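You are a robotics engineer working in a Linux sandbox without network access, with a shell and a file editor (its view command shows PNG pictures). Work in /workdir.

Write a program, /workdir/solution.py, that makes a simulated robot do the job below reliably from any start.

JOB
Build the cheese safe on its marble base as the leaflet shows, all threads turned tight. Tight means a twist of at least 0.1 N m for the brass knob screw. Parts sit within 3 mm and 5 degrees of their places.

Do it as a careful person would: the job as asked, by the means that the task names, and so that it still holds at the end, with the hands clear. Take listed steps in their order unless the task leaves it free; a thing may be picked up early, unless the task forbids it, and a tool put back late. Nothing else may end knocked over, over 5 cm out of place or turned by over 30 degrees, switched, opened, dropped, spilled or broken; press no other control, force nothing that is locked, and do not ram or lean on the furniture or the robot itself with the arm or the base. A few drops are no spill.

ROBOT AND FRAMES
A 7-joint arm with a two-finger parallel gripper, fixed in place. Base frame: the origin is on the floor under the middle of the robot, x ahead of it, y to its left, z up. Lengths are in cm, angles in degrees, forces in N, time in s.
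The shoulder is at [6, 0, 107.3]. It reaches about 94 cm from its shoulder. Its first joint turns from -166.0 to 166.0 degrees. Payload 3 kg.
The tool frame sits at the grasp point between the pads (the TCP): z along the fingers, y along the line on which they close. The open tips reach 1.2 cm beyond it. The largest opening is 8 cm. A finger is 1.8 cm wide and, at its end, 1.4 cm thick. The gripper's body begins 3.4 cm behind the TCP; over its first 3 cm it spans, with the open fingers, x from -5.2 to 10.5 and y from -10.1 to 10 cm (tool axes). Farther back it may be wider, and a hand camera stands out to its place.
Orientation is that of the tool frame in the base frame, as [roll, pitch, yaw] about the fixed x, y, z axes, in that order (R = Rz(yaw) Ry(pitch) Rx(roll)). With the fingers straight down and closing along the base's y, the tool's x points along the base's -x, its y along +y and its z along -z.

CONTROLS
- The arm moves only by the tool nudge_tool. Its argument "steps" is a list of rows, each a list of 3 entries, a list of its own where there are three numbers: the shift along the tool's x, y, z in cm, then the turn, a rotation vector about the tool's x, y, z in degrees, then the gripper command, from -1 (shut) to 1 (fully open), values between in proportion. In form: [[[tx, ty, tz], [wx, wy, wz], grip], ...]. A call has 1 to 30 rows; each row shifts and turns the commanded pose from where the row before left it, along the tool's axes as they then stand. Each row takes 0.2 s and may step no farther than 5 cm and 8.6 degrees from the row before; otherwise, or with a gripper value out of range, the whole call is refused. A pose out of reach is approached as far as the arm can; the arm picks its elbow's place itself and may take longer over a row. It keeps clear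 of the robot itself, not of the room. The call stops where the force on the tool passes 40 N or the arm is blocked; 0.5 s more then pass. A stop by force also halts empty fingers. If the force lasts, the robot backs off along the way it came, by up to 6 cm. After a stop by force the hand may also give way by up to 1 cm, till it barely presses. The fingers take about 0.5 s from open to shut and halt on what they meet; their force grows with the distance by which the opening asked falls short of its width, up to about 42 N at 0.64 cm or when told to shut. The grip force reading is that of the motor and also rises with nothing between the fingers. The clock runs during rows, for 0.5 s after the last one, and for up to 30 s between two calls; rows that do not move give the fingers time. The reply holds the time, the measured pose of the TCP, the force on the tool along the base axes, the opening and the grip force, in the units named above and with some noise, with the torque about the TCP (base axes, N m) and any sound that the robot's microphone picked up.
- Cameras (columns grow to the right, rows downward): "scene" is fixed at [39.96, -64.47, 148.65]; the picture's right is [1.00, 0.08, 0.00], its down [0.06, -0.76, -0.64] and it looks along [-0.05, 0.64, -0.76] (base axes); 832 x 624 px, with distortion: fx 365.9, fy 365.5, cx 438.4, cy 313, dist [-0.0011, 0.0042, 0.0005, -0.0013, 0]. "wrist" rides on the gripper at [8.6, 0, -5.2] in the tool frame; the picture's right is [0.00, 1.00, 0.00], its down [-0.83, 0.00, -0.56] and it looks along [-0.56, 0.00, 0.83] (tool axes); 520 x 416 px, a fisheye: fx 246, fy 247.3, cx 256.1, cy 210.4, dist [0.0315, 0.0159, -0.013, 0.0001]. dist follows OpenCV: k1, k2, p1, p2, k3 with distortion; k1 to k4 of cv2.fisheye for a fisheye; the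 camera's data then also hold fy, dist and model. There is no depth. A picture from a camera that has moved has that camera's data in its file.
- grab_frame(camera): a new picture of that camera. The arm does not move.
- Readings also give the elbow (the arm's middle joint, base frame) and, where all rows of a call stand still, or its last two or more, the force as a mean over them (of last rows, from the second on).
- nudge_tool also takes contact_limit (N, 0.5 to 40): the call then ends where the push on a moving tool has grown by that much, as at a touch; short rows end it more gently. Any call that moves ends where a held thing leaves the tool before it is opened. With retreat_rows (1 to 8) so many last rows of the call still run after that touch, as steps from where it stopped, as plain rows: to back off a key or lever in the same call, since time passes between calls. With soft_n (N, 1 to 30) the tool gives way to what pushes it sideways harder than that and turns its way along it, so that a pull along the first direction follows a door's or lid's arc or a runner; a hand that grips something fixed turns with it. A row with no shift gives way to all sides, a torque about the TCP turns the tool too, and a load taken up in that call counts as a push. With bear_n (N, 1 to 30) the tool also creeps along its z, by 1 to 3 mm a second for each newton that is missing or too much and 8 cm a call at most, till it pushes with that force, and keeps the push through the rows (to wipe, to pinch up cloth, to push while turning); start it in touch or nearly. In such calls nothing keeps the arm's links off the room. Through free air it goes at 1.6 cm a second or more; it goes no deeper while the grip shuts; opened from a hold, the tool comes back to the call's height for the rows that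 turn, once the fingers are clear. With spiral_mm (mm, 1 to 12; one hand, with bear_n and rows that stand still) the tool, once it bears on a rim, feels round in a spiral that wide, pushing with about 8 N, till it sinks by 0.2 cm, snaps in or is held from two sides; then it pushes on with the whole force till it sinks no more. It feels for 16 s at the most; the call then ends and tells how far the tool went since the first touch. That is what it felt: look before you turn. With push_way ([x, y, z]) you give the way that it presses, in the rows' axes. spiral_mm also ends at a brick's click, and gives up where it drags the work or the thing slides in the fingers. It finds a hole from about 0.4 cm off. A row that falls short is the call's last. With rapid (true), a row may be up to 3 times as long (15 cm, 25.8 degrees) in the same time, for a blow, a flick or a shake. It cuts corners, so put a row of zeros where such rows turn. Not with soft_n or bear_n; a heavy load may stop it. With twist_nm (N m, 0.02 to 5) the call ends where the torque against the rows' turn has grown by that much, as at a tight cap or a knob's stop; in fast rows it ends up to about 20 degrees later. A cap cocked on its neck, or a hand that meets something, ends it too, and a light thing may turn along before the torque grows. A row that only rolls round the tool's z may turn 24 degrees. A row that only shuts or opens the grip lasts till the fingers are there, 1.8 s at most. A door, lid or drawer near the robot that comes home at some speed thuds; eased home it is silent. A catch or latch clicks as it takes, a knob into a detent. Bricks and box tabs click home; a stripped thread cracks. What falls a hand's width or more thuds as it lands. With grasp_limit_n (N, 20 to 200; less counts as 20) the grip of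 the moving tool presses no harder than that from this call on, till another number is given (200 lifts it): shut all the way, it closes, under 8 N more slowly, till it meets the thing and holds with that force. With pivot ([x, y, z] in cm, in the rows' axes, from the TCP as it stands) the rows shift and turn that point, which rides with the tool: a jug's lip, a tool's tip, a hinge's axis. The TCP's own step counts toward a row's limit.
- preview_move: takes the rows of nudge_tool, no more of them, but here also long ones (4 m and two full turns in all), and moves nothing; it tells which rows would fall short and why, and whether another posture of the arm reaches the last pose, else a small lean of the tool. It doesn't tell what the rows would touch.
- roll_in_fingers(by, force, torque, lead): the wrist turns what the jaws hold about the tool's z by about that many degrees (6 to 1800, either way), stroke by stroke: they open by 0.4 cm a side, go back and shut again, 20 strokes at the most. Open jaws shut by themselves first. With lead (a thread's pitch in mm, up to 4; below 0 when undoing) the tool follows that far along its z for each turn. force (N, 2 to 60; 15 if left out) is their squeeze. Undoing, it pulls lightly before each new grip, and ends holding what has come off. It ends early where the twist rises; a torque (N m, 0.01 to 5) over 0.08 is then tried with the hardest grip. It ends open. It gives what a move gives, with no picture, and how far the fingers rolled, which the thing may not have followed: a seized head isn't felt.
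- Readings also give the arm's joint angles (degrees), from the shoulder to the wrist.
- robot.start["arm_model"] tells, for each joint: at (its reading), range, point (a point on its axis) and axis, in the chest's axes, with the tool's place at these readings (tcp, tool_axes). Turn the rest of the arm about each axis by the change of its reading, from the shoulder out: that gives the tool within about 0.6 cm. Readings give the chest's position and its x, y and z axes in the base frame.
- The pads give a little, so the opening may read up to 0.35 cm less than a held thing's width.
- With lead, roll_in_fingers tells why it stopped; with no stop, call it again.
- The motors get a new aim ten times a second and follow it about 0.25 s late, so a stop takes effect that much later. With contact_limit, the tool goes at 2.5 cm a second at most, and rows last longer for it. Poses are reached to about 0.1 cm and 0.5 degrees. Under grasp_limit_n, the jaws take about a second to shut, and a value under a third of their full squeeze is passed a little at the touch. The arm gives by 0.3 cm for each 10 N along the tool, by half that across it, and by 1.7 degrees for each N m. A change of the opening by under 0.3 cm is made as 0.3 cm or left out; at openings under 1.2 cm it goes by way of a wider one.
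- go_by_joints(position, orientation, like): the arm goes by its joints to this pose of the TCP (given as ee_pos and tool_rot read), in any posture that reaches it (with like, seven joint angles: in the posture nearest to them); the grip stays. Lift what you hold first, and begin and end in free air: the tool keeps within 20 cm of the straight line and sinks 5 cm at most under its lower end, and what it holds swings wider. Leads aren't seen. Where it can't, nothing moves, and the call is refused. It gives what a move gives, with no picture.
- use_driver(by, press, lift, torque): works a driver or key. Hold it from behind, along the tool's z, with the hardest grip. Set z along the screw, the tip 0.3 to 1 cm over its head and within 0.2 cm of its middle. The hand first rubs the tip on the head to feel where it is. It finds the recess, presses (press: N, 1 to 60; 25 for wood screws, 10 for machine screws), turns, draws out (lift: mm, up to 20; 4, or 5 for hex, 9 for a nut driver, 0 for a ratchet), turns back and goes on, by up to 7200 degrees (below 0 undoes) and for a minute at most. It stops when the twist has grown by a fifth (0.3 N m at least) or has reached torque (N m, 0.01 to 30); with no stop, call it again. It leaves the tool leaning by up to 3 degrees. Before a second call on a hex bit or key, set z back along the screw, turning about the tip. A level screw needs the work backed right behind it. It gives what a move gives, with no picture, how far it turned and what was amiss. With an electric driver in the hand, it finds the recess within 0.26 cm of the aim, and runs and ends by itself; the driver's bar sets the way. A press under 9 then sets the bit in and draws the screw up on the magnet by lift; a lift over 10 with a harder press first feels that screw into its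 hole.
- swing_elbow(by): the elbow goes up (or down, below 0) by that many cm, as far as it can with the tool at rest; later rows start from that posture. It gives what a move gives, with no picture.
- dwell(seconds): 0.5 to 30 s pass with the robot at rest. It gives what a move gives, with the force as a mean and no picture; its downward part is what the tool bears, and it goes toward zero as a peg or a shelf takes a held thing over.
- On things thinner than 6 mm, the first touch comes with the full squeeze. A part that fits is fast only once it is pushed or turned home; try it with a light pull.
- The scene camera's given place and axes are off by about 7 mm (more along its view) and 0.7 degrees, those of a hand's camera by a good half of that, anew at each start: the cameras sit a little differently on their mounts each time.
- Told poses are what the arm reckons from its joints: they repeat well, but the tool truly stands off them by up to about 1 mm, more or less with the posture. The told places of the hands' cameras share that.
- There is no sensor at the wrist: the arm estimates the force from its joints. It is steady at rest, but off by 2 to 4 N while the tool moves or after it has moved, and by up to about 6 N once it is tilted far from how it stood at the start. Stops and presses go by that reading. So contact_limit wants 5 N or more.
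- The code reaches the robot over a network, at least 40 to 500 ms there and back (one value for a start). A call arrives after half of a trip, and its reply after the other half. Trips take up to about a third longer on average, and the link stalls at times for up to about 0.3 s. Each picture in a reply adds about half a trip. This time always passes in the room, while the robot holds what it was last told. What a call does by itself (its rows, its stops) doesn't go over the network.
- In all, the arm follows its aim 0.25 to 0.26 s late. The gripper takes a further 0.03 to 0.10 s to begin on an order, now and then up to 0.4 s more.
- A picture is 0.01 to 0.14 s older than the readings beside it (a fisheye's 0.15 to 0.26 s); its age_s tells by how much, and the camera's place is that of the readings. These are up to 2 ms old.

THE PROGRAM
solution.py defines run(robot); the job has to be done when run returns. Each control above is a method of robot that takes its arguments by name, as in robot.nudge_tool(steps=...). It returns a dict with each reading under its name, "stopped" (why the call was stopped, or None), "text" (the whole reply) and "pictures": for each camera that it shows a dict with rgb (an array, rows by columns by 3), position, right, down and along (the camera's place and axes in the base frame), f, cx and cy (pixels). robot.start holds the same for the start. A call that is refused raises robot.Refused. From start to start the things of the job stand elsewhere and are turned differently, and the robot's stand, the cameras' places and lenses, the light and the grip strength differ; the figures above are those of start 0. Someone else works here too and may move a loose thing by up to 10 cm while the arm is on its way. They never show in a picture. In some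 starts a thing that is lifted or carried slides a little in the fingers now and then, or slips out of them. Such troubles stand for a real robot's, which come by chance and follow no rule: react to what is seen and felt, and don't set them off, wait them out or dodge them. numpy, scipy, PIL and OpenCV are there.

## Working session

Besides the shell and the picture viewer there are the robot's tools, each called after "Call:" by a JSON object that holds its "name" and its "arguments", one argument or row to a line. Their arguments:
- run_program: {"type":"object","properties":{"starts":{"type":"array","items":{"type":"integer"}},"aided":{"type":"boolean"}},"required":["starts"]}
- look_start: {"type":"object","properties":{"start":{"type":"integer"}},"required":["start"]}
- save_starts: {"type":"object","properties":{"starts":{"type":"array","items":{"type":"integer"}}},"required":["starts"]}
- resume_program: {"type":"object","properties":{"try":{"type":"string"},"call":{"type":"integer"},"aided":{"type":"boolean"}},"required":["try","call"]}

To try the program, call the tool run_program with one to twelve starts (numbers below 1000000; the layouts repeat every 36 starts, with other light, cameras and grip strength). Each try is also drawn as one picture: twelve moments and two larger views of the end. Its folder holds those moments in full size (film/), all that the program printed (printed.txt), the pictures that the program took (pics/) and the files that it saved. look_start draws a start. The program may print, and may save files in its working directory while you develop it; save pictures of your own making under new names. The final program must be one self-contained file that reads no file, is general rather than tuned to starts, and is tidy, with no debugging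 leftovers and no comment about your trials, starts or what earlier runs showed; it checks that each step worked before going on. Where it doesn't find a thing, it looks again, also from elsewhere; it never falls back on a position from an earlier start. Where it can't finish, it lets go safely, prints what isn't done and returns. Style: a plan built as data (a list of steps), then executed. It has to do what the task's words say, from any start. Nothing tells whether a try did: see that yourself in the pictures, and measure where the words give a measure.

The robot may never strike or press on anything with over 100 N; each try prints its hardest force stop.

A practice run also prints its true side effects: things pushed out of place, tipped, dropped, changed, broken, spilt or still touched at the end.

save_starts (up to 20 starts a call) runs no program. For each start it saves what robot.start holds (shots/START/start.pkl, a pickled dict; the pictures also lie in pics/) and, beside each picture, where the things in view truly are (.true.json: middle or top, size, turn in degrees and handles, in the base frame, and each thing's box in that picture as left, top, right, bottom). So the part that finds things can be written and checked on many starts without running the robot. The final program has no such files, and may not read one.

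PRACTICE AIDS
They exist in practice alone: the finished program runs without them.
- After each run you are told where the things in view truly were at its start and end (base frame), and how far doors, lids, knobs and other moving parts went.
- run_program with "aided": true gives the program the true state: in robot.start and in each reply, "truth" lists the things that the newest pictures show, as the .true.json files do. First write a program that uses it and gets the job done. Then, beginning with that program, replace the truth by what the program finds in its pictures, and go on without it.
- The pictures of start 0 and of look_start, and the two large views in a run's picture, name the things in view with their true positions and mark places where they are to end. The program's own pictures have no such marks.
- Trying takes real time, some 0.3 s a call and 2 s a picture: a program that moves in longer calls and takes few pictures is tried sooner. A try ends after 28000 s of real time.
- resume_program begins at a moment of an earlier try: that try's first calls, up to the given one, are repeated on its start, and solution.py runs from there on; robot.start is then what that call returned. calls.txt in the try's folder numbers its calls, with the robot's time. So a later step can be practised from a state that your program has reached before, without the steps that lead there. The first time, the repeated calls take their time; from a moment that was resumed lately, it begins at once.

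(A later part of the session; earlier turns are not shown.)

```bash
cd /workdir; sed -n 360,700p src/h_hands.py
```

```text
    # Pushing a part to where it can be taken

    def best_push(self, part, seats):
        """The first of the pushes that take a part to where it can be grasped."""
        others, was = self.bench.surroundings(part), poses_of(part)[0]

        def possible(push):
            way = [push.start.shifted(share * push.shift) for share in (0, 0.5, 1)]
            return self.ease(way, 0, others, 0.15) > 0.15

        try:
            ends, tried = Pusher(part, self.bench.scene(part)).search(was, possible), []
            for push, part.pose in islice(ends, 300):
                if part.kind != "panel" and any(norm(part.pose.p - p) < 1.5 + 0.3 * len(tried) for p in [was.p] + tried):
                    continue
                tried.append(part.pose.p)
                if any(self.best_grasp(part, goals, 0.1, 0.45)[2] for goals in filter(None, self.options(part, seats))):
                    dbg("push", part.kind, push.shift, "from", was(part.shape.middle), "toward", part.pose(part.shape.middle), push.start.p)
                    return push
        finally:
            part.pose = was
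        raise Trouble(f"the hand cannot get at the {part.kind}")

    def dislodge(self, part, seats):
        """Pushes a part once. A long push toward the table's edge stops short, for a look."""
        arm, bench, push = self.arm, self.bench, self.best_push(part, seats)
        wary = norm(push.shift) > 8 and bench.from_edge(push.end(part.shape.middle)) < 5
        shift = push.shift - 4 * wary * unit(push.shift)
        arm.grip(0)
        bench.fly(push.start)
        arm.creep(push.start)
        arm.feel(push.start.shifted(shift), 9, 0.5)
        part.pose = push.end.shifted((arm.pose.p - push.start.p - push.shift) * (1, 1, 0))
        arm.move(arm.aim.shifted(-0.6 * unit(shift)))
        arm.lift(5, 9)
        arm.grip(OPEN)
        part.lost = not bench.examine(part)
        if part.lost:
            raise Trouble(f"the {part.kind} went astray when it was pushed")

    # Taking a part

    def come_near(self, part, seats):
        """Brings the open hand close to a part, measuring it on the way, and returns the grasp."""
        arm, bench = self.arm, self.bench
        for _ in range(8):
            grasp, planned = self.plan(part, seats), part.pose
            if not grasp:
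                if not part.fallen:
                    break
                self.dislodge(part, seats)
                continue
            opening = self.way_in(part, part.pose, grasp)[0]
            arm.grip(opening if part.kind == "screw" else min(OPEN, opening + 2))

            def before():
                return self.way_in(part, part.pose, grasp)[1][0]

            views = [self.see(part, before)]
            if planned.gap(part.pose)[0] < 1.0 and planned.gap(part.pose)[1] < 10:
                arm.creep(before())
                views.append(arm.picture())
                if bench.confirm(part.ground, views[-1], 0.2):
                    if part.kind == "panel" and not part.fallen:
                        part.pose = bench.fit(part, views, (0.1, 0.03, 0.02, 1, 0, 0.3), moves=LEANT_IN_SLOT).pose
                    if part.kind == "post" and not part.fallen:
                        bench.fit_lean(part, views)
                    if part.colours is None:
                        bench.learn_colours(part, views)
                    if planned.gap(part.pose)[1] < 4 or part.kind != "post":
                        return grasp
        raise Trouble(f"the hand cannot get at the {part.kind} or at its place")

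    def pinch(self, part, tool):
        """Shuts the fingers at a pose. Where their tips come close over something, they feel for it first."""
        arm, others = self.arm, self.bench.surroundings(part)
        deeper = tool.raised(-0.4 if part.kind == "screw" else -0.2)
        if self.tip_gap([deeper], arm.opening, others) < 0:
            arm.creep(tool.raised(0.5))
            arm.move(tool if arm.feel(tool.raised(-0.75), pace=0.1) else arm.aim.raised(0.1))
        else:
            arm.creep(tool)
        arm.grip(0)

    def scoop_up(self, beside, *way):
        """Gets a finger under a flat panel, then lifts and shuts in one go, before the panel can slide away."""
        arm = self.arm
        arm.creep(beside.raised(0.6))
        over = 0.0 if arm.feel(beside, 7, 0.15) else arm.pose.p[2] - beside.p[2] + 0.08
        arm.move(beside.raised(over))
        arm.creep(way[0].raised(over), 12)
        arm.go(through([station_of(pose.raised(over)) for pose in way], 1.2), opening=0)

    def pick(self, part, seats):
        """Takes a part in such a way that it can go into one of the seats, or come nearer to that."""
        arm, rule, holder = self.arm, HANDLING[part.kind], part.carrier
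        if holder and not part.home:
            part.home = Seat(holder, part.place, HOLDER_HIGH[holder.kind] - part.place.p[2])
        grasp = self.come_near(part, seats)
        opening, (before, *way, tool) = self.way_in(part, part.pose, grasp)
        arm.grip(opening)
        arm.move(before)
        if way:
            self.scoop_up(*way, tool)
        else:
            self.pinch(part, tool)
        dbg("width", part.kind, arm.width)
        if not rule.width - (0.5 if part.fallen else 0.25) < arm.width < rule.width + 0.25:
            arm.grip(opening)
            arm.creep(tool.varied([0, 0, -3, 0, 0, 0]) if way else before)
            part.lost = part.fallen
            raise Trouble(f"the fingers missed the {part.kind}")
        # The shutting fingers centre the part between them and square it up.
        miss = Pose() if way else tool.inverse() @ arm.pose
        part.place = (grasp @ Pose(miss.p * (1, 0, 1), turn(turn_of(miss.R) * Y))).inverse()
        part.carrier, self.bound_for, self.mishaps = arm, None, 0
        if part.kind == "post" and 3 < min(part.pose.lean, 180 - part.pose.lean) < 45:      # it may stick in a pit
            arm.creep(arm.aim.shifted(2.3 * part.pose.R[:, 2] * np.sign(part.pose.R[2, 2])), 15)
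        elif holder or part.fallen:
            arm.lift(part.home.mouth + 0.9 if holder else 2)
        if part.kind == "screw" and holder:
            arm.creep(arm.aim.shifted(before.p - tool.p), 15)

    def measure_hold(self, part, view):
        """Measures how a part sits in the fingers."""
        if self.arm.width < 0.25:
            raise Trouble(f"the {part.kind} is no longer in the fingers")
        view.blockers, grasp, cloud = [], part.place.inverse(), part.shape.cloud
        odd = part.fallen and tilt_of(grasp) > 16
        shape = (FALLEN_SHAPES if odd else HELD_SHAPES)[part.kind]
        play = (0.15, 0.04, 0.15, 0.5, 2, 0) if odd else HANDLING[part.kind].play
        pinch = part.pose(np.clip(grasp.p, cloud.min(0) + 0.2, cloud.max(0) - 0.2))
        level = Pose(pinch, turn((heading(view.tool.R[:, 1]) - 90) * Z))
        if part.kind == "screw":
            fit = fit_pose([view], shape, part.pose, play, level, reaches=(3, 2, 1.5))
        else:
            overlap = max(part.pose(cloud)[:, 2].max() - view.tool.p[2] + 1.5, 0)
            fit = fit_pose([view], shape, part.pose, play, level, SLID_IN_FINGERS[SLID_IN_FINGERS[:, 2] > -overlap])
        if part.kind == "roof" and fit.quality < 0.8:
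            fit = fit_pose([view], shape, part.pose, (0.1, 0.1, 0.1, 0.3, 0.7, 1), level, SPUN_IN_FINGERS)
        dbg_fit(part.kind, [view], shape, part.pose, fit, "held")
        if fit.quality > 0.45:
            part.pose = fit.pose

    # Putting it in

    def lookout(self, part, carrier, tool):
        """A pose near the tool's from which the carrier would show past the part in the fingers, and how well."""
        view, shape, ahead = self.arm.last_view, self.bench.outline_of(carrier), toward(hand_yaw(tool.R))
        poses = [within_reach(tool.shifted(by * ahead)) for by in range(3, 22, 2)]
        counts = [len(view.imagined(pose, [(part.shape, pose @ part.place)]).sight(shape, carrier.pose)[0])
                  for pose in poses]
        return max(zip(poses, counts), key=lambda entry: min(entry[1], 90) - norm(entry[0].p - tool.p))

    def release_lift(self, part, seat):
        """The least lift at which the hand is still clear of what is around a seat."""
        others, opening, lift = self.bench.surroundings(part), HANDLING[part.kind].opening, seat.drop
        while lift > 0.05 and self.ease([seat.pose(lift - 0.1) @ part.place.inverse()], opening, others, 0.45) > 0.45:
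            lift -= 0.1
        return lift

    def insert(self, part):
        """Brings the held part over one of its goals, lowers it until it is in, and lets go."""
        arm, bench = self.arm, self.bench
        seat = self.bound_for = self.best_seat(part, part.place.inverse(), self.goals, bench.surroundings(part))[1]
        if seat is None:
            raise Trouble(f"the {part.kind} has turned in the fingers")
        carrier, in_sight = seat.carrier, seat.carrier and part.kind != "roof"

        def tool(lift, offset=np.zeros(3)):
            return seat.pose(lift).shifted(turn(seat.pose().yaw * Z) @ offset) @ part.place.inverse()

        if in_sight:
            view = self.see(carrier, lambda: tool(seat.mouth))
        else:
            if carrier and self.lookout(part, carrier, tool(seat.mouth + 6.8))[1] > 60:
                self.see(carrier, lambda: self.lookout(part, carrier, tool(seat.mouth + 6.8))[0])
            view = bench.look_from(tool(seat.mouth))
        self.measure_hold(part, view)
        bench.fly(tool(seat.mouth))
        arm.creep(tool(seat.mouth + 0.5))
        for offset in OFFSETS:
            view = arm.picture()
            self.measure_hold(part, view)
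            if in_sight and not bench.confirm(carrier, view, 0.15):
                raise Trouble(f"the {carrier.kind} is not under the {part.kind}")
            arm.move(tool(seat.mouth + 0.3, offset))
            if not arm.feel(tool(seat.mouth - 0.6, offset), 7, 0.15):
                dbg("stuck", part.kind, offset, seat.pose(seat.mouth).inverse()(part.pose.p))
                if not carrier:
                    return self.let_go(part, seat)
                if part.kind == "knob" and seat.lift_of(part) > seat.mouth - 0.42:
                    arm.feel_round(9)
                    offset = seat.pose().inverse()(part.pose.p) * (1, 1, 0)
                    dbg("spiral", offset, seat.lift_of(part))
            if seat.lift_of(part) < seat.mouth - 0.42:
                release = self.release_lift(part, seat)
                arm.feel(tool(release if release > 0.05 else -0.35, offset), 9 if carrier else 6, 0.4 if carrier else 0.15)
                dbg("down", part.kind, offset, release, seat.lift_of(part) - release)
                if seat.lift_of(part) < release + 0.25 or not carrier:
                    return self.let_go(part, seat)
            arm.creep(arm.aim.raised(seat.mouth + 0.5 - seat.lift_of(part)), 20)
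        raise Trouble(f"the {part.kind} does not go in")

    def let_go(self, part, seat):
        """Leaves a part in its seat. It counts as lost unless it is then seen there."""
        arm = self.arm
        arm.grip(HANDLING[part.kind].opening)
        part.place, part.carrier, part.fallen = seat.place, seat.carrier, not seat.carrier
        arm.lift(6, 9)
        if part.fallen:
            arm.grip(OPEN)
            part.lost = not self.bench.examine(part)
        elif part.kind != "screw":
            part.lost = not self.sits(part, arm.picture())

    def sits(self, part, view):
        """Whether a picture shows a part at its place."""
        if part.kind == "screw":
            head = part.pose(np.c_[patch(0.4), np.full(len(patch(0.4)), SCREW_HIGH - 0.1)])
            sign = Clues([view], self.bench.scene(part), part).at(head).mean()
            dbg("screw colour", sign)
            return sign > 0.15
        if part.kind == "driver":
            return self.bench.fit(part, [view], (0.1, 0.1, 0.1, 0.7, 0.7, 0), frame=part.pose.raised(2),
                                  moves=LEANT_IN_HOLE).quality > 0.45
        fit = self.bench.fit(part, [view], (0.08, 0.08, 0.15, 0, 0, 0))
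        return fit.quality > 0.5 and abs(fit.x[2]) < 0.3

    def transfer(self, part, seats):
        """Gets a part into one of the seats, by way of resting places where one grasp won't do."""
        for _ in range(5):
            if part.lost:
                self.retrieve(part)
            if part.carrier is seats[0].carrier:
                return
            if part is not self.held:
                self.pick(part, seats)
            self.insert(part)
        raise Trouble(f"the {part.kind} did not get to its place")

    def touch(self, point, R):
        """The height over the table at which the shut fingertips meet something at a point."""
        arm, tool = self.arm, Pose(point + TIP * Z, R)
        arm.grip(0)
        arm.creep(tool.raised(1.5))
        arm.feel(tool.raised(-0.6), 7, 0.15)
        height = arm.pose.p[2] - TIP - self.bench.table_z
        arm.move(arm.aim.raised(2))
        return height

    # After a mishap

    def recover(self):
        """Gets the hand clear. A part that it still holds is kept the first time, and set down the next."""
        arm, part = self.arm, self.held
        arm.grip(0 if part else min(OPEN, max(arm.opening, arm.width + 1.5)))
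        if part and arm.width < 0.25:
            part.hand_to(None)
            part.lost = True
        arm.lift(2.5, 20)
        self.mishaps += 1
        if self.held and self.mishaps > 1:
            self.set_down(part)

    def set_down(self, part):
        self.goals = self.rests(part)
        self.insert(part)

    def retrieve(self, part):
        """Finds a part that got away: in its seat, back in its holder or wherever it fell."""
        arm, bench = self.arm, self.bench
        part.hand_to(None)
        fell = part.pose
        bench.fly(arm.aim)
        arm.grip(OPEN)
        for seat in (self.bound_for, part.home):
            if seat and seat.carrier and norm((seat.pose().p - fell.p)[:2]) < 3:
                view = self.see(seat.carrier, lambda: Pose(seat.pose().p, pointing(azimuth(fell.p))))
                part.place, part.carrier = seat.place, seat.carrier
                if self.sits(part, view):
                    part.lost = part.fallen = False
                    return
                part.place, part.carrier = fell, None
        bench.trace(part)
        if part.kind == "screw":
            rack = bench.one("rack")
            self.see(rack, lambda: Pose(rack.pose.p, pointing(azimuth(rack.pose.p))))

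    # Bringing things within reach

    def make_way(self, holder, lack, most, *hold):
        """If lack() is above zero, slides a holder over free table, by so much at the most, to where it is not."""
        bench, was = self.bench, holder.pose
        if lack() <= 0:
            return
        cloud, half = bench.surroundings(holder, *bench.load(holder)).cloud, holder.shape.cloud[:, :2].max(0)

        def merit(shift):
            beyond = [np.abs(was.shifted(share * shift).inverse()(cloud)[:, :2]) - half for share in (0.3, 0.65, 1)]
            corners = was.shifted(shift)([(x, y, 0) for x, y in rectangle(*2 * half)])
            room = min(1.5, min(map(bench.from_edge, corners)) + 1, *(b.max(1).min() for b in beyond))
            if room < 0:
                return -np.inf
            holder.pose = was.shifted(shift)
            return room - 0.1 * norm(shift) - 3 * max(lack() + 0.5, 0)

        shift = max([np.zeros(3)] + [length * toward(angle) for length in np.linspace(most / 9, most, 9)
                                     for angle in range(0, 360, 15)], key=merit)
        dbg("make way", holder.kind, shift, merit(shift), lack())
        holder.pose = was
        if not shift.any():
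            raise Trouble(f"there is no room to slide the {holder.kind}")
        self.slide(holder, shift, *hold)

    def slide(self, holder, shift, grasps, width, *gripped):
        """Slides a holder over the table by one of the grasps, given in its frame."""
        arm, bench, opening = self.arm, self.bench, min(OPEN, width + 2)
        others = bench.surroundings(holder, *gripped)

        def merit(grasp):
            tool = holder.pose @ grasp
            return (min(self.ease([tool], opening, others), spare_reach(tool.shifted(shift)))
                    - 0.002 * abs(wrist_roll(tool)) - 0.004 * tilt_of(tool))

        grasp = max(grasps, key=merit)
        dbg("slide", holder.kind, shift, merit(grasp), tilt_of(grasp))
        arm.grip(opening)
        self.see(holder, lambda: holder.pose @ grasp)
        arm.creep(within_reach((holder.pose @ grasp).raised(4), 0.3))
        arm.creep(holder.pose @ grasp)
        arm.grip(0)
        start = arm.pose.p
        if abs(arm.width - width) < 0.3:
            arm.feel(arm.aim.shifted(shift), 30, 0.25)
        arm.grip(opening)
        holder.pose = holder.pose.shifted((arm.pose.p - start) * (1, 1, 0))
        arm.lift(5, 9)
        self.see(holder, lambda: holder.pose @ grasp)
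```

```bash
cd /workdir; cat src/i_job.py; cat dev/e10.py dev/force.py dev/t_guess.py; cat dev/dbg.py
```

```text
# --------------------------------------------------------------------------------------- job

KNOB_TOP = KNOB_SEAT + KNOB_HIGH
POST_TOP = SOCKET_FLOOR + POST_HIGH
# For the parts that go over the rod: the height of the foot at the end, and the farthest that it may drop.
ON_ROD = {"sleeve": (SLAB, 11), "shelf": (SLAB + SLEEVE_HIGH, 7), "roof": (ROOF_SEAT, 0), "knob": (KNOB_SEAT, 0.3)}
TWIST = 0.35            # N m, for the knob screw
ROD_GRASPS = [Pose((ROD_TOP - 1.6) * Z, pointing(yaw, tilt)) for yaw in ANY_YAW for tilt in (0, 15, 30)]
BLOCK_GRASPS = [Pose((0, -4.3, 4.0), pointing(yaw, sign * tilt))
                for yaw, sign in ((90, 1), (-90, -1)) for tilt in range(0, 46, 5)]


def lack_of_reach(points):
    """By how much the farthest of the points is too far for a hand that points straight down."""
    return 0.4 - min(spare_reach(Pose(point, DOWN)) for point in points)


class Job:
    """The steps of the job. Each raises Trouble if it did not work, and can then be run again."""

    def __init__(self, robot):
        self.robot, self.arm = robot, Arm(robot)
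        self.bench = Bench(self.arm)
        self.hands = Hands(self.bench)
        self.base = self.views = self.block_was = None

    def find_base(self):
        bench = self.bench
        self.views = bench.survey()
        bench.things, bench.table_z = [], table_height_of(self.views)
        bench.table_tint = table_tint_of(self.views, bench.table_z)
        if not bench.discover("base", bench.chart(self.views), rough=True):
            raise Trouble("the base was not found")
        self.base = bench.one("base")
        if not bench.calibrate():
            raise Trouble("the base could not be measured")
        for view in self.views:
            view.tool = skewed(view.tool, self.arm.skew)

    def find_parts(self):
        bench = self.bench
        chart = bench.chart(self.views or bench.survey(turned=-8))
        self.views = None
        bench.find_table(chart)
        missing = [kind for kind in LOOKS if not bench.all(kind) and not bench.discover(kind, chart)]
        if set(missing) - {"leaflet"}:
            raise Trouble("not found: " + ", ".join(missing))

    def slide_on(self, kind):
        """Puts a part over the rod; first slides the base aside if the rod is in the arm's way to it."""
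        hands, part, (height, drop) = self.hands, self.bench.one(kind), ON_ROD[kind]
        seats = Seat(self.base, Pose(height * Z), ROD_TOP - height, drop).turned(90 if kind == "roof" else 30)
        if kind == "roof" and not hands.held:       # in the hand it hides most of the view
            self.views_round(self.base, 45)
        if kind != "knob" and not (part.carrier or part.lost or part.fallen):
            hands.make_way(self.base, lambda: 0.1 - hands.best_grasp(part, seats, -1)[0], 12, ROD_GRASPS, 1.3)
        hands.transfer(part, seats)

    def bring_base_near(self):
        """Draws the base nearer by its rod if the hand could not get over its far side."""
        over = [SOCKET * toward(yaw) + (POST_TOP + PANEL_HIGH + 0.5) * Z for yaw in range(0, 360, 90)]
        self.hands.make_way(self.base, lambda: lack_of_reach(self.base.pose(over)), 14, ROD_GRASPS, 1.3)

    def clear_knob(self):
        """Slides the knob away from the base if the finished safe would leave the hand no room to take it."""
        knob = self.bench.one("knob")

        def lack():
            return 4.8 - norm(np.maximum(np.abs(self.base.pose.inverse()(knob.pose.p)[:2]) - 9.2, 0))

        self.hands.make_way(knob, lack, 9, [grasp for _, grasp in grasps_of(knob, Pose())], HANDLING["knob"].width)

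    def next_of(self, kind):
        """Of the parts of a kind that are not in the safe, one that is astray, or else the nearest."""
        return min((part for part in self.bench.all(kind) if part.lost or part.carrier is not self.base),
                   key=lambda part: (isinstance(part.carrier, Thing) and not part.lost, norm(part.pose.p - SHOULDER)))

    def views_round(self, thing, *yaws):
        self.arm.grip(OPEN)
        return [self.hands.see(thing, lambda: Pose(thing.pose.p, pointing(azimuth(thing.pose.p) + yaw)))
                for yaw in yaws or (-35, 55, 145)]

    def read_grooves(self):
        """Finds which way each post's grooves face."""
        bench, stand = self.bench, self.bench.one("stand")
        views = self.views_round(stand)
        for post in bench.load(stand):
            fits = [bench.fit(post, views, (0.15, 0.15, 0.03, 0.5, 0.5, 2), post.pose @ Pose.upright((0, 0, 0), yaw))
                    for yaw in range(0, 360, 90)]
            post.pose = max(fits, key=lambda fit: fit.quality).pose
            bench.mend_grooves(post, views)

    def set_post(self, corner):
        x, y = corner
        place = Pose.upright((x, y, SOCKET_FLOOR), heading((-x, -y)) - 45)
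        self.hands.transfer(self.next_of("post"), [Seat(self.base, place, SLAB - SOCKET_FLOOR)])

    def measure_posts(self):
        """Measures how the posts lean, and sets one anew if its grooves do not face the other posts."""
        bench = self.bench
        for corner in CORNERS:
            if all(post.lost or post.carrier is not self.base or norm(post.place.p[:2] - corner) > 2
                   for post in bench.all("post")):
                self.set_post(corner)
        views = self.views_round(self.base)
        for post in bench.all("post"):
            post.pose = bench.fit(post, views, (0.02, 0.02, 0.02, 0.5, 0.5, 1), moves=LEANT_IN_HOLE, enough=0.75).pose
            if bench.mend_grooves(post, views):
                post.hand_to(None)
                post.fallen = True
                raise Trouble("a post is turned the wrong way")

    def bring_rack_near(self):
        """Draws the rack nearer by its nearest panel if the hand could not get at the farthest."""
        rack, rule, panel = self.bench.one("rack"), HANDLING["panel"], self.next_of("panel")
        tops = [(x, y, RACK_HIGH + rule.height + 0.9) for x, y in SLOTS]
        grasps = [panel.place @ Pose(rule.height * Z, pointing(yaw)) for yaw in (0, 180)]
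        self.hands.make_way(rack, lambda: lack_of_reach(rack.pose(tops)), 4.5, grasps, rule.width, panel)

    def set_panel(self, side):
        tops = [min((post.place(POST_HIGH * Z) for post in self.bench.all("post")),
                    key=lambda top: norm(top[:2] - CORNERS[corner % 4])) for corner in (side, side + 1)]
        place = Pose.upright((*(tops[0] + tops[1])[:2] / 2, SLAB), heading(tops[1] - tops[0]))
        self.hands.transfer(self.next_of("panel"), Seat(self.base, place, POST_TOP - SLAB, 3).turned(180))

    def bring_block_near(self):
        """Draws the screwdriver's block nearer if the hand could not lift the screwdriver out."""
        block, driver = self.bench.one("block"), self.bench.one("driver")
        lifted, was = [(HANDLING["driver"].height + BLOCK_HIGH + 0.4) * Z], block.pose
        if lack_of_reach(driver.pose(lifted)) > 0:
            self.block_was = self.block_was or was
            self.hands.make_way(block, lambda: lack_of_reach(driver.pose(lifted)), 9, BLOCK_GRASPS, 5.9)

    def push_block_back(self):
        block = self.bench.one("block")
        if self.block_was and norm(self.block_was.p - block.pose.p) > 2.5:
            self.hands.slide(block, (self.block_was.p - block.pose.p) * (1, 1, 0), BLOCK_GRASPS, 5.9)

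    def set_screw(self):
        """Puts the screw into the knob, turns it down with the fingers and feels how high its head stands."""
        arm, hands, base, screw = self.arm, self.hands, self.base, self.bench.one("screw")
        if screw not in self.bench.memory:
            self.bench.memorise(screw, [0.7 * screw.pose.p + 0.3 * base.pose.p, base.pose.p])
        hands.transfer(screw, Seat(base, Pose((KNOB_TOP - 0.9) * Z), 0.9, 0.4).turned(30))

        def tool():
            return Pose(base.pose((KNOB_TOP + 1.75) * Z), pointing(azimuth(base.pose.p) + 45))

        hands.see(base, tool)
        arm.grip(2.2)
        arm.creep(tool().raised(3))
        self.bench.confirm(base, arm.picture(), 0.15)
        arm.move(tool().raised(3))
        arm.creep(tool())
        arm.grip(0)
        if arm.width < 0.25:
            screw.lost = True
            raise Trouble("the screw is not in the knob")
        for _ in range(3):
            arm.note(self.robot.roll_in_fingers(by=720, force=15, torque=0.06, lead=0.8))
            if arm.stopped:
                break
        arm.grip(2.2)
        arm.lift(4, 9)
        top = hands.touch(base.pose((KNOB_TOP + 0.4) * Z), tool().R) - KNOB_TOP
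        dbg("screw top", top)
        screw.lost = top < 0.15
        if not 0.15 < top < 0.65:
            raise Trouble("the screw did not run in")
        screw.place = Pose((KNOB_TOP - 1.3) * Z)

    def take_driver(self):
        """Takes the screwdriver from its block, along its axis."""
        arm, bench, hands, driver = self.arm, self.bench, self.hands, self.bench.one("driver")
        if driver.home:
            hands.transfer(driver, hands.rests(driver))
        arm.grip(OPEN)
        views = []
        for yaw in (0, 90):
            R = min((pointing(driver.pose.yaw + yaw + flip) for flip in (0, 180)),
                    key=lambda R: abs(wrist_roll(Pose(driver.pose.p, R)) - 45))
            views.append(hands.see(driver, lambda: Pose(driver.pose.p - 2 * toward(hand_yaw(R)), R)))
        home = driver.home or Seat(driver.carrier, driver.place, BLOCK_HIGH - driver.place.p[2], 0.5)
        driver.pose = bench.fit(driver, views, (0.1, 0.1, 0.05, 0.7, 0.7, 0), frame=driver.pose.raised(2),
                                moves=LEANT_IN_HOLE).pose
        driver.home = home
        hands.pick(driver, home.turned(180))

    def tighten(self):
        arm, bench, hands, base, driver = self.arm, self.bench, self.hands, self.base, self.bench.one("driver")
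        rule = HANDLING["driver"]
        self.take_driver()

        def tool(offset=np.zeros(3)):
            R = pointing(azimuth(base.pose.p) + 45)
            return Pose(base.pose(offset + (KNOB_TOP + 1.0) * Z) - R @ driver.place.p, R)

        def check_hold(view):
            hands.measure_hold(driver, view)
            if arm.width < rule.width - 0.3 or tilt_of(driver.place) > 3:
                raise Trouble("the screwdriver has shifted in the fingers")

        check_hold(hands.see(base, tool))
        for offset in OFFSETS[:6]:
            arm.creep(tool())
            view = arm.picture()
            check_hold(view)
            bench.confirm(base, view, 0.15)
            arm.move(tool(offset))
            reply = self.robot.use_driver(by=720, press=10, lift=4, torque=TWIST)
            arm.note(reply)
            depth = driver.pose.p[2] - base.pose.p[2] - KNOB_TOP
            dbg("driven", reply.get("turned"), arm.stopped, depth)
            arm.move(arm.aim.raised(1.5))
            if "twist" in (reply["stopped"] or "") and depth < 0.7:
                return
        raise Trouble("the screw did not come tight")

    def return_driver(self):
        driver = self.bench.one("driver")
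        self.hands.transfer(driver, self.hands.rests(driver))

    def withdraw(self):
        """Sets down what the hand still holds, and takes the hand up and away."""
        arm, part = self.arm, self.hands.held
        if part:
            spot = next(self.bench.free_spots(part))
            self.bench.fly(Pose(spot, arm.aim.R))
            arm.feel(arm.aim.raised(spot[2] - part.pose(part.shape.cloud)[:, 2].min() - 1), 7, 0.3)
            arm.grip(HANDLING[part.kind].opening)
            part.hand_to(None)
        self.bench.fly(arm.aim)


PLAN = ([("find the base", Job.find_base), ("find the parts", Job.find_parts),
         ("slide the sleeve over the rod", Job.slide_on, "sleeve"),
         ("slide the shelf over the rod", Job.slide_on, "shelf"),
         ("bring the base within reach", Job.bring_base_near), ("make room round the knob", Job.clear_knob),
         ("see how the posts are turned", Job.read_grooves)]
        + [(f"set post {i + 1}", Job.set_post, corner) for i, corner in enumerate(CORNERS)]
        + [("measure the posts", Job.measure_posts), ("bring the panels within reach", Job.bring_rack_near)]
        + [(f"slide in panel {side + 1}", Job.set_panel, side) for side in range(4)]
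        + [("put on the roof", Job.slide_on, "roof"), ("put on the knob", Job.slide_on, "knob"),
           ("bring the screwdriver within reach", Job.bring_block_near),
           ("run the screw into the knob", Job.set_screw), ("tighten the screw", Job.tighten),
           ("put the screwdriver back", Job.return_driver), ("push its block back", Job.push_block_back),
           ("take the hand away", Job.withdraw)])


def attempt(job, name, step, *arguments):
    """Runs a step until it has worked, eight times at the most; tells whether it did."""
    dbg_step(job, name)
    for failures in range(8):
        try:
            if failures:
                job.hands.recover()
            step(job, *arguments)
            return True
        except (Trouble, job.robot.Refused) as trouble:
            print(f"{name}: {trouble}")
            dbg("TROUBLE", name, trouble)
    return False


def run(robot):
    job = Job(robot)
    for index, entry in enumerate(PLAN):
        if not attempt(job, *entry):
            attempt(job, *PLAN[-1])
            print("Not done: " + "; ".join(name for name, *_ in PLAN[index:-1]) + ".")
            return
    print("The cheese safe is built.")

def _cycle(job,k):
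    h,b,arm=job.hands,job.bench,job.arm; screw=b.one('screw'); rng=np.random.default_rng(k+SEED)
    if screw not in b.memory: b.memorise(screw,[0.7*screw.pose.p+0.3*job.base.pose.p,job.base.pose.p])
    seats=Seat(b.one('block'),Pose((0,-3,3.2)),1.3,.5).turned(30)
    if k not in _DONE:
        _DONE.add(k); h.pick(screw,seats); a,z=screw.pose.p,job.base.pose.p; at=a+WHERE[k]*(z-a)+rng.normal(size=3)*2; at[2]=77
        g=Pose(at,pointing(azimuth(at)+rng.uniform(-60,150),rng.uniform(-35,-20)))
        b.fly(g); arm.follow([],False,2.0); arm.follow([],True); dbg('FORCED DROP',screw.pose.p); raise Trouble('forced')
    h.transfer(screw,seats)
_DONE=set(); SEED=0; WHERE=[.5,.8,.3,.6,.9]
PLAN[:]=[(RESUME[1],lambda j:None)]+[(f'cycle {k}',_cycle,k) for k in range(4)]+[('end',lambda j:None)]

# forced drops for testing the recovery: FORCE = {kind: [numbers of the carries of that kind that are dropped]}
_follow,_pick=Arm.follow,Hands.pick; _LEFT=[None]; _CARRIES={}; _RNG=[None]
def _pick2(self,part,seats):
    _LEFT[0]=None; grip=self.arm.grip; n=_CARRIES[part.kind]=_CARRIES.get(part.kind,0)+1
    if _RNG[0] is None: _RNG[0]=np.random.default_rng(int(abs(self.arm.mount.p.sum())*1e6)+SEED)
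    if n in FORCE.get(part.kind,()):
        _LEFT[0]=max(.8,_RNG[0].uniform(-.1,1.05)*(norm((seats[0].pose().p-part.pose.p)[:2])+seats[0].pose(seats[0].mouth).p[2]-part.pose.p[2]+6)); dbg('WILL DROP after',_LEFT[0])
    _pick(self,part,seats)
def _follow2(self,path,*a,**k):
    job=_JOB[0]
    if _LEFT[0] is not None and job.hands.held and len(path):
        d=np.cumsum([norm(b.p-a.p) for a,b in zip([self.aim,*path],path)]); n=int((d<_LEFT[0]).sum()); _LEFT[0]-=d[-1]
        if n<len(path):
            _LEFT[0]=None; _follow(self,path[:n+1],False,self.width+.9); dbg('FORCED DROP',job.hands.held.kind,job.hands.held.pose.p); self.follow([],True)
            raise Trouble('it slipped out of the fingers (forced)')
    return _follow(self,path,*a,**k)
Arm.follow,Hands.pick=_follow2,_pick2; SEED=0
"""t_guess.py RUN i[,i..] : replays recorded guesses()"""
exec(open('/workdir/dev/drops.py').read())
import time
def dbg(*a): print('     ',*[round(float(x),2) if isinstance(x,(float,np.floating)) else tuple(round(float(y),2) for y in x) if isinstance(x,tuple) else x for x in a])
ims=[]
for i in map(int,sys.argv[2].split(',')):
    R,b,part,V,st=guess_world(sys.argv[1],i); t0=time.time(); sh=FALLEN_SHAPES[part.kind]
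    print(i,[(t['centre'],t['tilt']) for t in V[0].truth if NAMES.get(t['name'])==part.kind])
    G=b.guesses(part,V,*st['box'],st['hunch'] and Pose(*st['hunch'])); print('  t%.0f'%(time.time()-t0))
    f=max(G,key=lambda e:e[0]+e[1].quality)[1]
    ims+=[label(overlay(v,[(sh,f.pose)],300),i) for v in V[:5]]
save('t',ims,5)


import pickle, time, atexit
np.set_printoptions(suppress=True, precision=2, linewidth=200)
_SKIP=('clock','ee_pos','tool_rot','wrist_force','torque','width','grasp_force','joint angles','elbow','chest position','chest axes','mean force','stopped')
_LOG=open('trace.txt','w'); _REC=dict(views=[],fits=[],steps=[],shapes={}); _N=[0]
_NAMES={'marble base':'base','beech spacer sleeve':'sleeve','round cheese shelf':'shelf','grooved post':'post','gauze panel':'panel','green safe roof':'roof','white china knob':'knob','brass knob screw':'screw','post holder':'stand','panel holder':'rack','screwdriver holder':'block','cross screwdriver':'driver'}
def dbg(*a): print(*[round(float(x),2) if isinstance(x,(float,np.floating)) else tuple(round(float(y),2) for y in x) if isinstance(x,tuple) else x for x in a],file=_LOG,flush=True)
def dbg_reply(o):
    _REC.setdefault('arm',[]).append((_N[0],o['ee_pos'],o['tool_rot'],o['elbow'],o['joint angles']))
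    dbg('  .',_N[0],o['clock'],o['ee_pos'],o['tool_rot'],o.get('mean force',o['wrist_force']),'E%s J%s'%(o['elbow'],o['joint angles']) if 0 else '',o['width'],(o['stopped'] or '')[:90],*[l[:200] for l in o['text'].split('\n') if l.split(':')[0] not in _SKIP and not l.startswith(('joints allow','stopped in row','truth'))])
def dbg_fit(kind,views,shape,pose,fit,tag=''):
    dbg('   fit',len(_REC['fits']),tag,kind,[v.index for v in views],'q%.2f'%fit.quality,'n%d'%fit.count,np.r_[fit.pose.p-pose.p,turn_of(fit.pose.R@pose.R.T)],'|',fit.pose.p,fit.pose.yaw,_truth(kind,fit.pose,views[-1]))
    _REC['fits'].append((kind,tag,[(v.index,v.camera.p,v.camera.R,[(_key(s),p.p,p.R) for s,p in v.blockers]) for v in views],_key(shape),pose.p,pose.R,fit.pose.p,fit.pose.R,fit.quality))
def _key(s):
    k=hash((s.rows.round(2).tobytes(),len(s.solids),len(s.walls))); _REC['shapes'].setdefault(k,(s.rows.astype(np.float32),s.walls,s.solids)); return k
def _truth(kind,pose,v):
    T=[t for t in v.truth if _NAMES.get(t['name'])==kind]
    if not T: return ''
    mid=pose([0,0,SHAPES[kind].cloud[:,2].max()/2]); t=min(T,key=lambda t:norm(t['centre']-mid))
    return f"T {mid-t['centre']} {wrap(pose.yaw-t['yaw']):.0f} tilt {t['tilt']}"
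def _state(b):
    P=lambda p:None if p is None else (p.p,p.R)
    return dict(call=_N[0],mount=P(b.arm.mount),told=P(b.arm.told_mount),opening=b.arm.opening,skew=b.arm.skew,table=(b.table_z,b.table_tint,P(b.table)),
        things=[(t.kind,P(t.place),-1 if t.carrier is b.arm else b.things.index(t.carrier) if t.carrier else None) for t in b.things],
        extra=[(t.lost,t.fallen,None if t.colours is None or not(t.lost or t.fallen or t.carrier is b.arm or t.kind in('driver','screw')) else (np.flatnonzero(t.colours>1e-6).astype(np.int32),t.colours[t.colours>1e-6]),t.home and (b.things.index(t.home.carrier),P(t.home.place),t.home.mouth,t.home.drop)) for t in b.things])
def dbg_guess(b,part,views,low,high,count,hunch):
    _REC.setdefault('guesses',[]).append(dict(_state(b),part=b.things.index(part),views=[v.index for v in views],earlier=[v.earlier and v.earlier.index for v in views],box=(np.array(low),np.array(high),count),hunch=hunch and (hunch.p,hunch.R)))
def dbg_step(job,name):
    dbg('STEP',name,'call',_N[0],'cpu %.0f'%time.process_time()); b=job.bench; P=lambda p:None if p is None else (p.p,p.R)
    _REC['steps'].append(dict(_state(b),name=name,was=P(job.block_was))); _STEP[0]=name; _JOB[0]=job
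_STEP=[None]; _JOB=[None]
_picture=Arm.picture
def _pic(self):
    v=_picture(self); v.index=len(_REC['views']); v.truth=_LAST[0].get('truth',[])
    _REC['views'].append(dict(call=_N[0],tool=(v.tool.p,v.tool.R),width=self.width,f=v.focal,c=v.centre,dist=v.distortion,truth=v.truth)); dbg('   view',v.index,'call',_N[0]); return v
Arm.picture=_pic; _LAST=[None]
_SEEN={}
def _watch(o):
    for t in o.get('truth',[]):
        k=_NAMES.get(t['name'],t['name'])
        if k in('post','panel'): continue
        c=np.array(t['centre']); old=_SEEN.get(k); _SEEN[k]=(c,_N[0])
        if old is not None and norm(c-old[0])>1 and abs(c[2]-old[0][2])<.3 and c[2]<(83 if k=='base' else 77): dbg('MOVED',k,old[0],'->',c,'calls',old[1],_N[0])
def dbg_truth(kind):
    dbg('TRUTH',kind,[(t['centre'],t['yaw'],t['tilt']) for t in _LAST[0].get('truth',[]) if _NAMES.get(t['name'])==kind and (kind not in('post','panel') or t['tilt']>3 or abs(t['centre'][2]-80.8)>.3 and kind=='post' or kind=='panel' and min(abs(t['centre'][2]-z) for z in (79.7,81.1))>.3)])
class _Robot:
    def __init__(s,r): s._r=r; s.start=r.start; s.Refused=r.Refused
    def __getattr__(s,n):
        def call(**k):
            if _N[0]>CAP[0]: raise SystemExit('too many calls')
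            _N[0]+=1; _LAST[0]=getattr(s._r,n)(**k); _watch(_LAST[0]); return _LAST[0]
        return call
_run=run
RESUME=None; CAP=[850]; TRIES=[99]
_recover=Hands.recover
def _rec(self):
    TRIES[0]-=1
    if TRIES[0]<0: raise SystemExit('too many troubles')
    _recover(self)
Hands.recover=_rec
def run(robot):
    robot=_Robot(robot)
    try:
        if RESUME:
            folder,name=RESUME; st=[s for s in pickle.load(open(f'/workdir/runs/{folder}/rec.pkl','rb'))['steps'] if s['name']==name][-1] if isinstance(folder,str) else folder
            _N[0]=st['call']; robot.start=dict(robot.start); robot.start['pictures']=robot.grab_frame(camera='wrist')['pictures']
            init=Job.__init__
            def restore(job,r):
                init(job,r); b=job.bench; job.arm.mount=Pose(*st['mount']); job.arm.told_mount=Pose(*st['told']); job.arm.opening=st['opening']; job.arm.skew=st.get('skew',np.zeros(2)); job.arm.aim=skewed(job.arm.aim,job.arm.skew); b.table_z,b.table_tint,b.table=*st['table'][:2],Pose(*st['table'][2])
                b.things=[Thing(k,Pose(*p)) for k,p,_ in st['things']]
                for t,(_,_,c) in zip(b.things,st['things']): t.carrier=None if c is None else job.arm if c<0 else b.things[c]
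                for t,(l,f,c,h) in zip(b.things,st.get('extra',[])):
                    t.lost,t.fallen=l,f; t.home=h and Seat(b.things[h[0]],Pose(*h[1]),h[2],h[3])
                    if c: t.colours=np.zeros(np.prod(BINS),np.float32); t.colours[c[0]]=c[1]
                job.block_was=st.get('was') and Pose(*st['was'])
                if job.hands.held: job.hands.goals=job.hands.rests(job.hands.held)
                job.base=b.one('base'); job.views=None; job.arm.picture()
            Job.__init__=restore; del PLAN[:[p[0] for p in PLAN].index(name)]
        _run(robot)
    finally:
        dbg('END cpu %.0f'%time.process_time()); pickle.dump(_REC,open('rec.pkl','wb'))
```

```bash
cd /workdir; grep -v '^  \. \|^   view\|^   fit' runs/054_start18/trace.txt | cut -c1-230 | head -120; sed -n 1,200p src/c_parts.py | grep -n -i "screw\|RACK\|SLOT" 
```

```text
STEP run the screw into the knob call 362 cpu 1
STEP cycle 0 call 362 cpu 1
grasp screw yaw -50.0 tilt 10.0 (0.38, 10.0, 0.0) [0.   0.   2.76] to block 0.0
width screw 0.9
FORCED DROP [57.33 24.6  79.78]
TROUBLE cycle 0 forced
TRACE screw [57.33 24.6  74.32]
TRUTH screw []
guess screw (0.73, 0.72) 261 [58.81 23.54 74.37] 90.15 (0.53, 0.65, 0.54, 0.7, 0.72)
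guess screw (0.36, 0.67) 27 [61.85 41.   76.96] 0.07 (0.67, 0.45, 0.31, 0.39, -0.0)
guess screw (0.26, 0.51) 255 [64.49 27.72 76.91] 77.0 (0.47, 0.51, -0.12, 0.47, 0.47)
guess screw (0.25, 0.67) 67 [62.55 45.18 77.32] 148.4 (0.64, 0.63, 0.64, 0.67, 0.66)
guess screw (0.56, 0.75) 334 [58.79 23.53 74.46] 78.14 (0.46, 0.74, 0.48, 0.65, 0.67, 0.75)
TRUTH screw [([58.8, 23.6, 74.4], 52.0, 77)]
grasp screw yaw -0.0 tilt 80.0 (0.82, 1.86, 78.14) [0.91 0.   1.61] to None 0.0
width screw 0.97
down screw [0. 0. 0.] 0.2 -0.02
guess screw (0.42, 0.6) 162 [68.31 24.98 77.29] 179.54 (0.6, 0.51, 0.73, 0.63, 0.05, 0.19)
TRUTH screw [([68.3, 25.1, 76.1], 178.0, 0)]
grasp screw yaw -0.0 tilt 150.0 (0.42, 30.4, 179.54) [-0.46  0.   -0.2 ] to None 90.0
width screw 0.0
TROUBLE cycle 0 the fingers missed the screw
elbow 4.79
TRACE screw [68.31 24.99 74.32]
TRUTH screw []
guess screw (0.75, 0.51) 222 [69.3  24.05 76.93] 76.64 (0.51, 0.51, -0.6, 0.42, 0.5)
guess screw (0.35, 0.62) 66 [61.53 46.52 77.02] 146.22 (0.58, 0.61, 0.2, 0.62, 0.61)
guess screw (0.26, -0.35) 0 [62.48 41.66 74.75] 60.5 (0.43, 0.32, 0.45, -0.35, 0.0)
guess screw (0.25, 0.47) 292 [60.03 30.88 77.02] 102.77 (0.45, 0.47, -0.01, 0.46, 0.37)
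guess screw (0.57, 0.72) 178 [67.96 24.8  76.48] 19.01 (0.43, 0.58, -0.06, 0.43, 0.72, 0.36)
guess screw (0.44, 0.49) 274 [70.39 23.13 77.3 ] 179.14 (0.49, 0.44, 0.65, 0.35, 0.44)
TRUTH screw [([68.2, 24.8, 76.1], -174.0, 0)]
grasp screw yaw -0.0 tilt 15.0 (0.38, 4.01, 19.01) [0.58 0.   2.25] to None 0.0
width screw 0.9
stuck screw [0. 0. 0.] [ 0.11  0.08 -0.25]
guess screw (0.4, 0.6) 176 [72.16 31.97 77.04] 76.13 (0.37, 0.6, -0.02, 0.4, 0.58, 0.6)
TRUTH screw [([72.2, 32.0, 77.0], 108.0, 77)]
grasp screw yaw 180.0 tilt 70.0 (0.78, 6.13, 76.13) [ 0.98 -0.    1.44] to None 0.0
width screw 0.97
down screw [0. 0. 0.] 0.4 0.03
guess screw (0.38, 0.77) 60 [67.18 25.46 76.14] 0.25 (0.45, 0.46, 0.77, 0.36, 0.45, 0.27)
TRUTH screw [([67.1, 25.6, 76.1], 9.0, 0)]
grasp screw yaw 45.0 tilt 10.0 (0.34, 9.75, 0.25) [0.   0.   2.76] to block 0.0
find again screw
TRACE screw [67.18 25.46 74.32]
TRUTH screw []
guess screw (0.74, 0.55) 220 [67.92 24.96 77.32] 179.06 (0.55, 0.55, -0.02, 0.48, 0.44)
guess screw (0.68, 0.57) 216 [69.13 24.05 76.92] 76.32 (0.54, 0.57, -0.02, 0.4, 0.47)
guess screw (0.62, 0.56) 225 [71.59 27.17 77.01] 76.91 (0.43, 0.56, 0.02, 0.31, 0.37)
guess screw (0.62, 0.61) 237 [69.52 28.62 76.99] 77.03 (0.42, 0.61, -0.19, 0.55, 0.45)
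guess screw (0.55, 0.55) 295 [67.33 25.37 77.  ] 76.95 (0.43, 0.55, 0.5, 0.39, 0.44, -0.01)
TRUTH screw [([67.1, 25.6, 76.1], 9.0, 0)]
grasp screw yaw 180.0 tilt 65.0 (0.71, 11.95, 76.95) [ 1.1  -0.    1.28] to None 0.0
width screw 0.0
TROUBLE cycle 0 the fingers missed the screw
elbow 5.33
TRACE screw [66.73 25.94 74.32]
TRUTH screw []
guess screw (0.74, 0.51) 220 [67.65 25.16 77.34] 179.16 (0.51, 0.49, 0.05, 0.41, 0.28)
guess screw (0.65, 0.5) 220 [67.62 25.17 77.35] 179.34 (0.5, 0.48, -0.6, 0.23, 0.47)
guess screw (0.6, 0.58) 216 [71.67 27.19 76.96] 77.35 (0.51, 0.58, 0.08, 0.36, 0.45)
guess screw (0.56, 0.61) 234 [68.71 29.23 77.01] 76.98 (0.45, 0.61, 0.53, 0.42, 0.56)
guess screw (0.55, 0.7) 159 [66.73 25.96 76.39] 21.54 (0.44, 0.49, -0.07, 0.71, 0.7, 0.01)
TRUTH screw [([66.9, 25.9, 76.1], 3.0, 0)]
grasp screw yaw 180.0 tilt 20.0 (0.09, 1.54, 21.54) [ 0.64 -0.    2.19] to None 0.0
width screw 0.94
stuck screw [0. 0. 0.] [ 0.09  0.05 -0.31]
guess screw (0.44, 0.72) 156 [74.97 35.3  77.42] 0.9 (0.72, 0.38, 0.05, 0.61, 0.61, 0.53)
TRUTH screw [([75.0, 35.4, 77.4], 107.0, 0)]
grasp screw yaw -140.0 tilt 10.0 (0.36, 9.57, 0.9) [0.   0.   2.36] to block 0.0
width screw 0.97
down screw [0. 0. 0.] 0.5 -0.01
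STEP cycle 1 call 719 cpu 257
grasp screw yaw -140.0 tilt 10.0 (0.38, 10.0, 0.0) [0.   0.   2.76] to block 0.0
width screw 0.9
FORCED DROP [55.51 37.21 90.87]
TROUBLE cycle 1 forced
TRACE screw [55.51 37.21 74.32]
TRUTH screw [([54.5, 37.4, 87.8], -63.0, 77)]
guess screw (0.76, 0.69) 235 [54.5  37.43 87.82] 75.59 (0.49, 0.69, 0.59, 0.68, 0.65)
guess screw (0.64, -0.6) 0 [69.67 23.67 75.96] 179.84 (0.4, 0.36, -0.6, 0.37, 0.31)
guess screw (0.62, 0.59) 238 [71.38 27.32 77.02] 77.24 (0.51, 0.59, 0.55, 0.43, 0.27)
guess screw (0.56, 0.55) 239 [67.46 30.22 77.04] 103.1 (0.43, 0.55, 0.5, 0.53, 0.41)
guess screw (0.65, 0.65) 293 [54.51 37.43 87.83] 74.6 (0.43, 0.6, 0.54, 0.65, 0.63, 0.61)
TRUTH screw [([54.5, 37.4, 87.8], -63.0, 77)]
grasp screw yaw -0.0 tilt 75.0 (0.78, 0.4, 74.6) [0.89 0.   1.69] to None 0.0
width screw 0.97
down screw [0. 0. 0.] 0.2 -0.04
guess screw (0.35, 0.5) 175 [68.13 24.43 77.08] 103.04 (0.46, 0.5, 0.07, 0.12, 0.52, 0.36)
TRUTH screw [([68.1, 25.0, 76.1], -34.0, 0)]
grasp screw yaw -0.0 tilt 105.0 (0.64, 1.96, 103.04) [0.89 0.   0.36] to None 0.0
find again screw
elbow 6.72
TRACE screw [68.72 23.84 74.32]
TRUTH screw []
guess screw (0.75, 0.55) 206 [69.17 24.05 76.89] 77.03 (0.49, 0.55, 0.54, 0.36, 0.32)
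guess screw (0.6, 0.51) 232 [71.73 27.09 76.99] 77.04 (0.51, 0.51, -0.6, 0.25, 0.08)
guess screw (0.58, 0.57) 258 [68.31 29.59 77.03] 77.02 (0.46, 0.57, 0.49, 0.54, 0.59)
guess screw (0.58, 0.55) 192 [73.81 30.43 76.99] 77.41 (0.46, 0.55, 0.05, 0.45, 0.53)
guess screw (0.57, 0.52) 269 [69.12 24.13 76.92] 76.56 (0.43, 0.52, 0.53, 0.28, 0.4, 0.32)
TRUTH screw [([68.1, 25.0, 76.1], -34.0, 0)]
grasp screw yaw 180.0 tilt 80.0 (0.44, 3.44, 76.56) [ 0.91 -0.    1.61] to None 0.0
width screw 0.0
TROUBLE cycle 1 the fingers missed the screw
END cpu 338
7:ROOF_PLATE, ROOF_HIGH, KNOB_HIGH, SCREW_HIGH, BLOCK_HIGH = 1.2, 2.8, 2.0, 1.7, 4.5
9:RACK_HIGH, SEAT, SHANK, LEAFLET_SLOPE = 2.6, 0.8, 1.3, 63.0
12:SPINLESS, BEECH = ("sleeve", "shelf", "knob", "screw"), ("sleeve", "shelf", "post")
14:SLOTS = [(0, y) for y in (-6, -2, 2, 6)]
70:def screw_shape():
71:    shape = Shape().ring(0.5, SCREW_HIGH - 0.1, 20)
72:    return shape.drum(0.5, SHANK, SCREW_HIGH - 0.1).drum(0.25, 0, SHANK)
76:    """What shows of the screw while the fingers cover its head."""
78:    return shape.drum(0.28, 0.12, SHANK).drum(0.5, SHANK, SCREW_HIGH - 0.1)
105:def whole_screw_shape():
106:    return shank_shape().ring(0.5, SCREW_HIGH - 0.1, 20)
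138:          "screw": screw_shape(), "stand": holder_shape(11, 11, 2.2),
139:          "rack": holder_shape(15, 16, 2.6), "block": holder_shape(6, 11, BLOCK_HIGH),
143:HELD_SHAPES = {**SHAPES, "screw": shank_shape(), "panel": panel_rim_shape()}
144:FALLEN_SHAPES = {**SHAPES, "screw": whole_screw_shape(), "panel": panel_frame_shape()}
```

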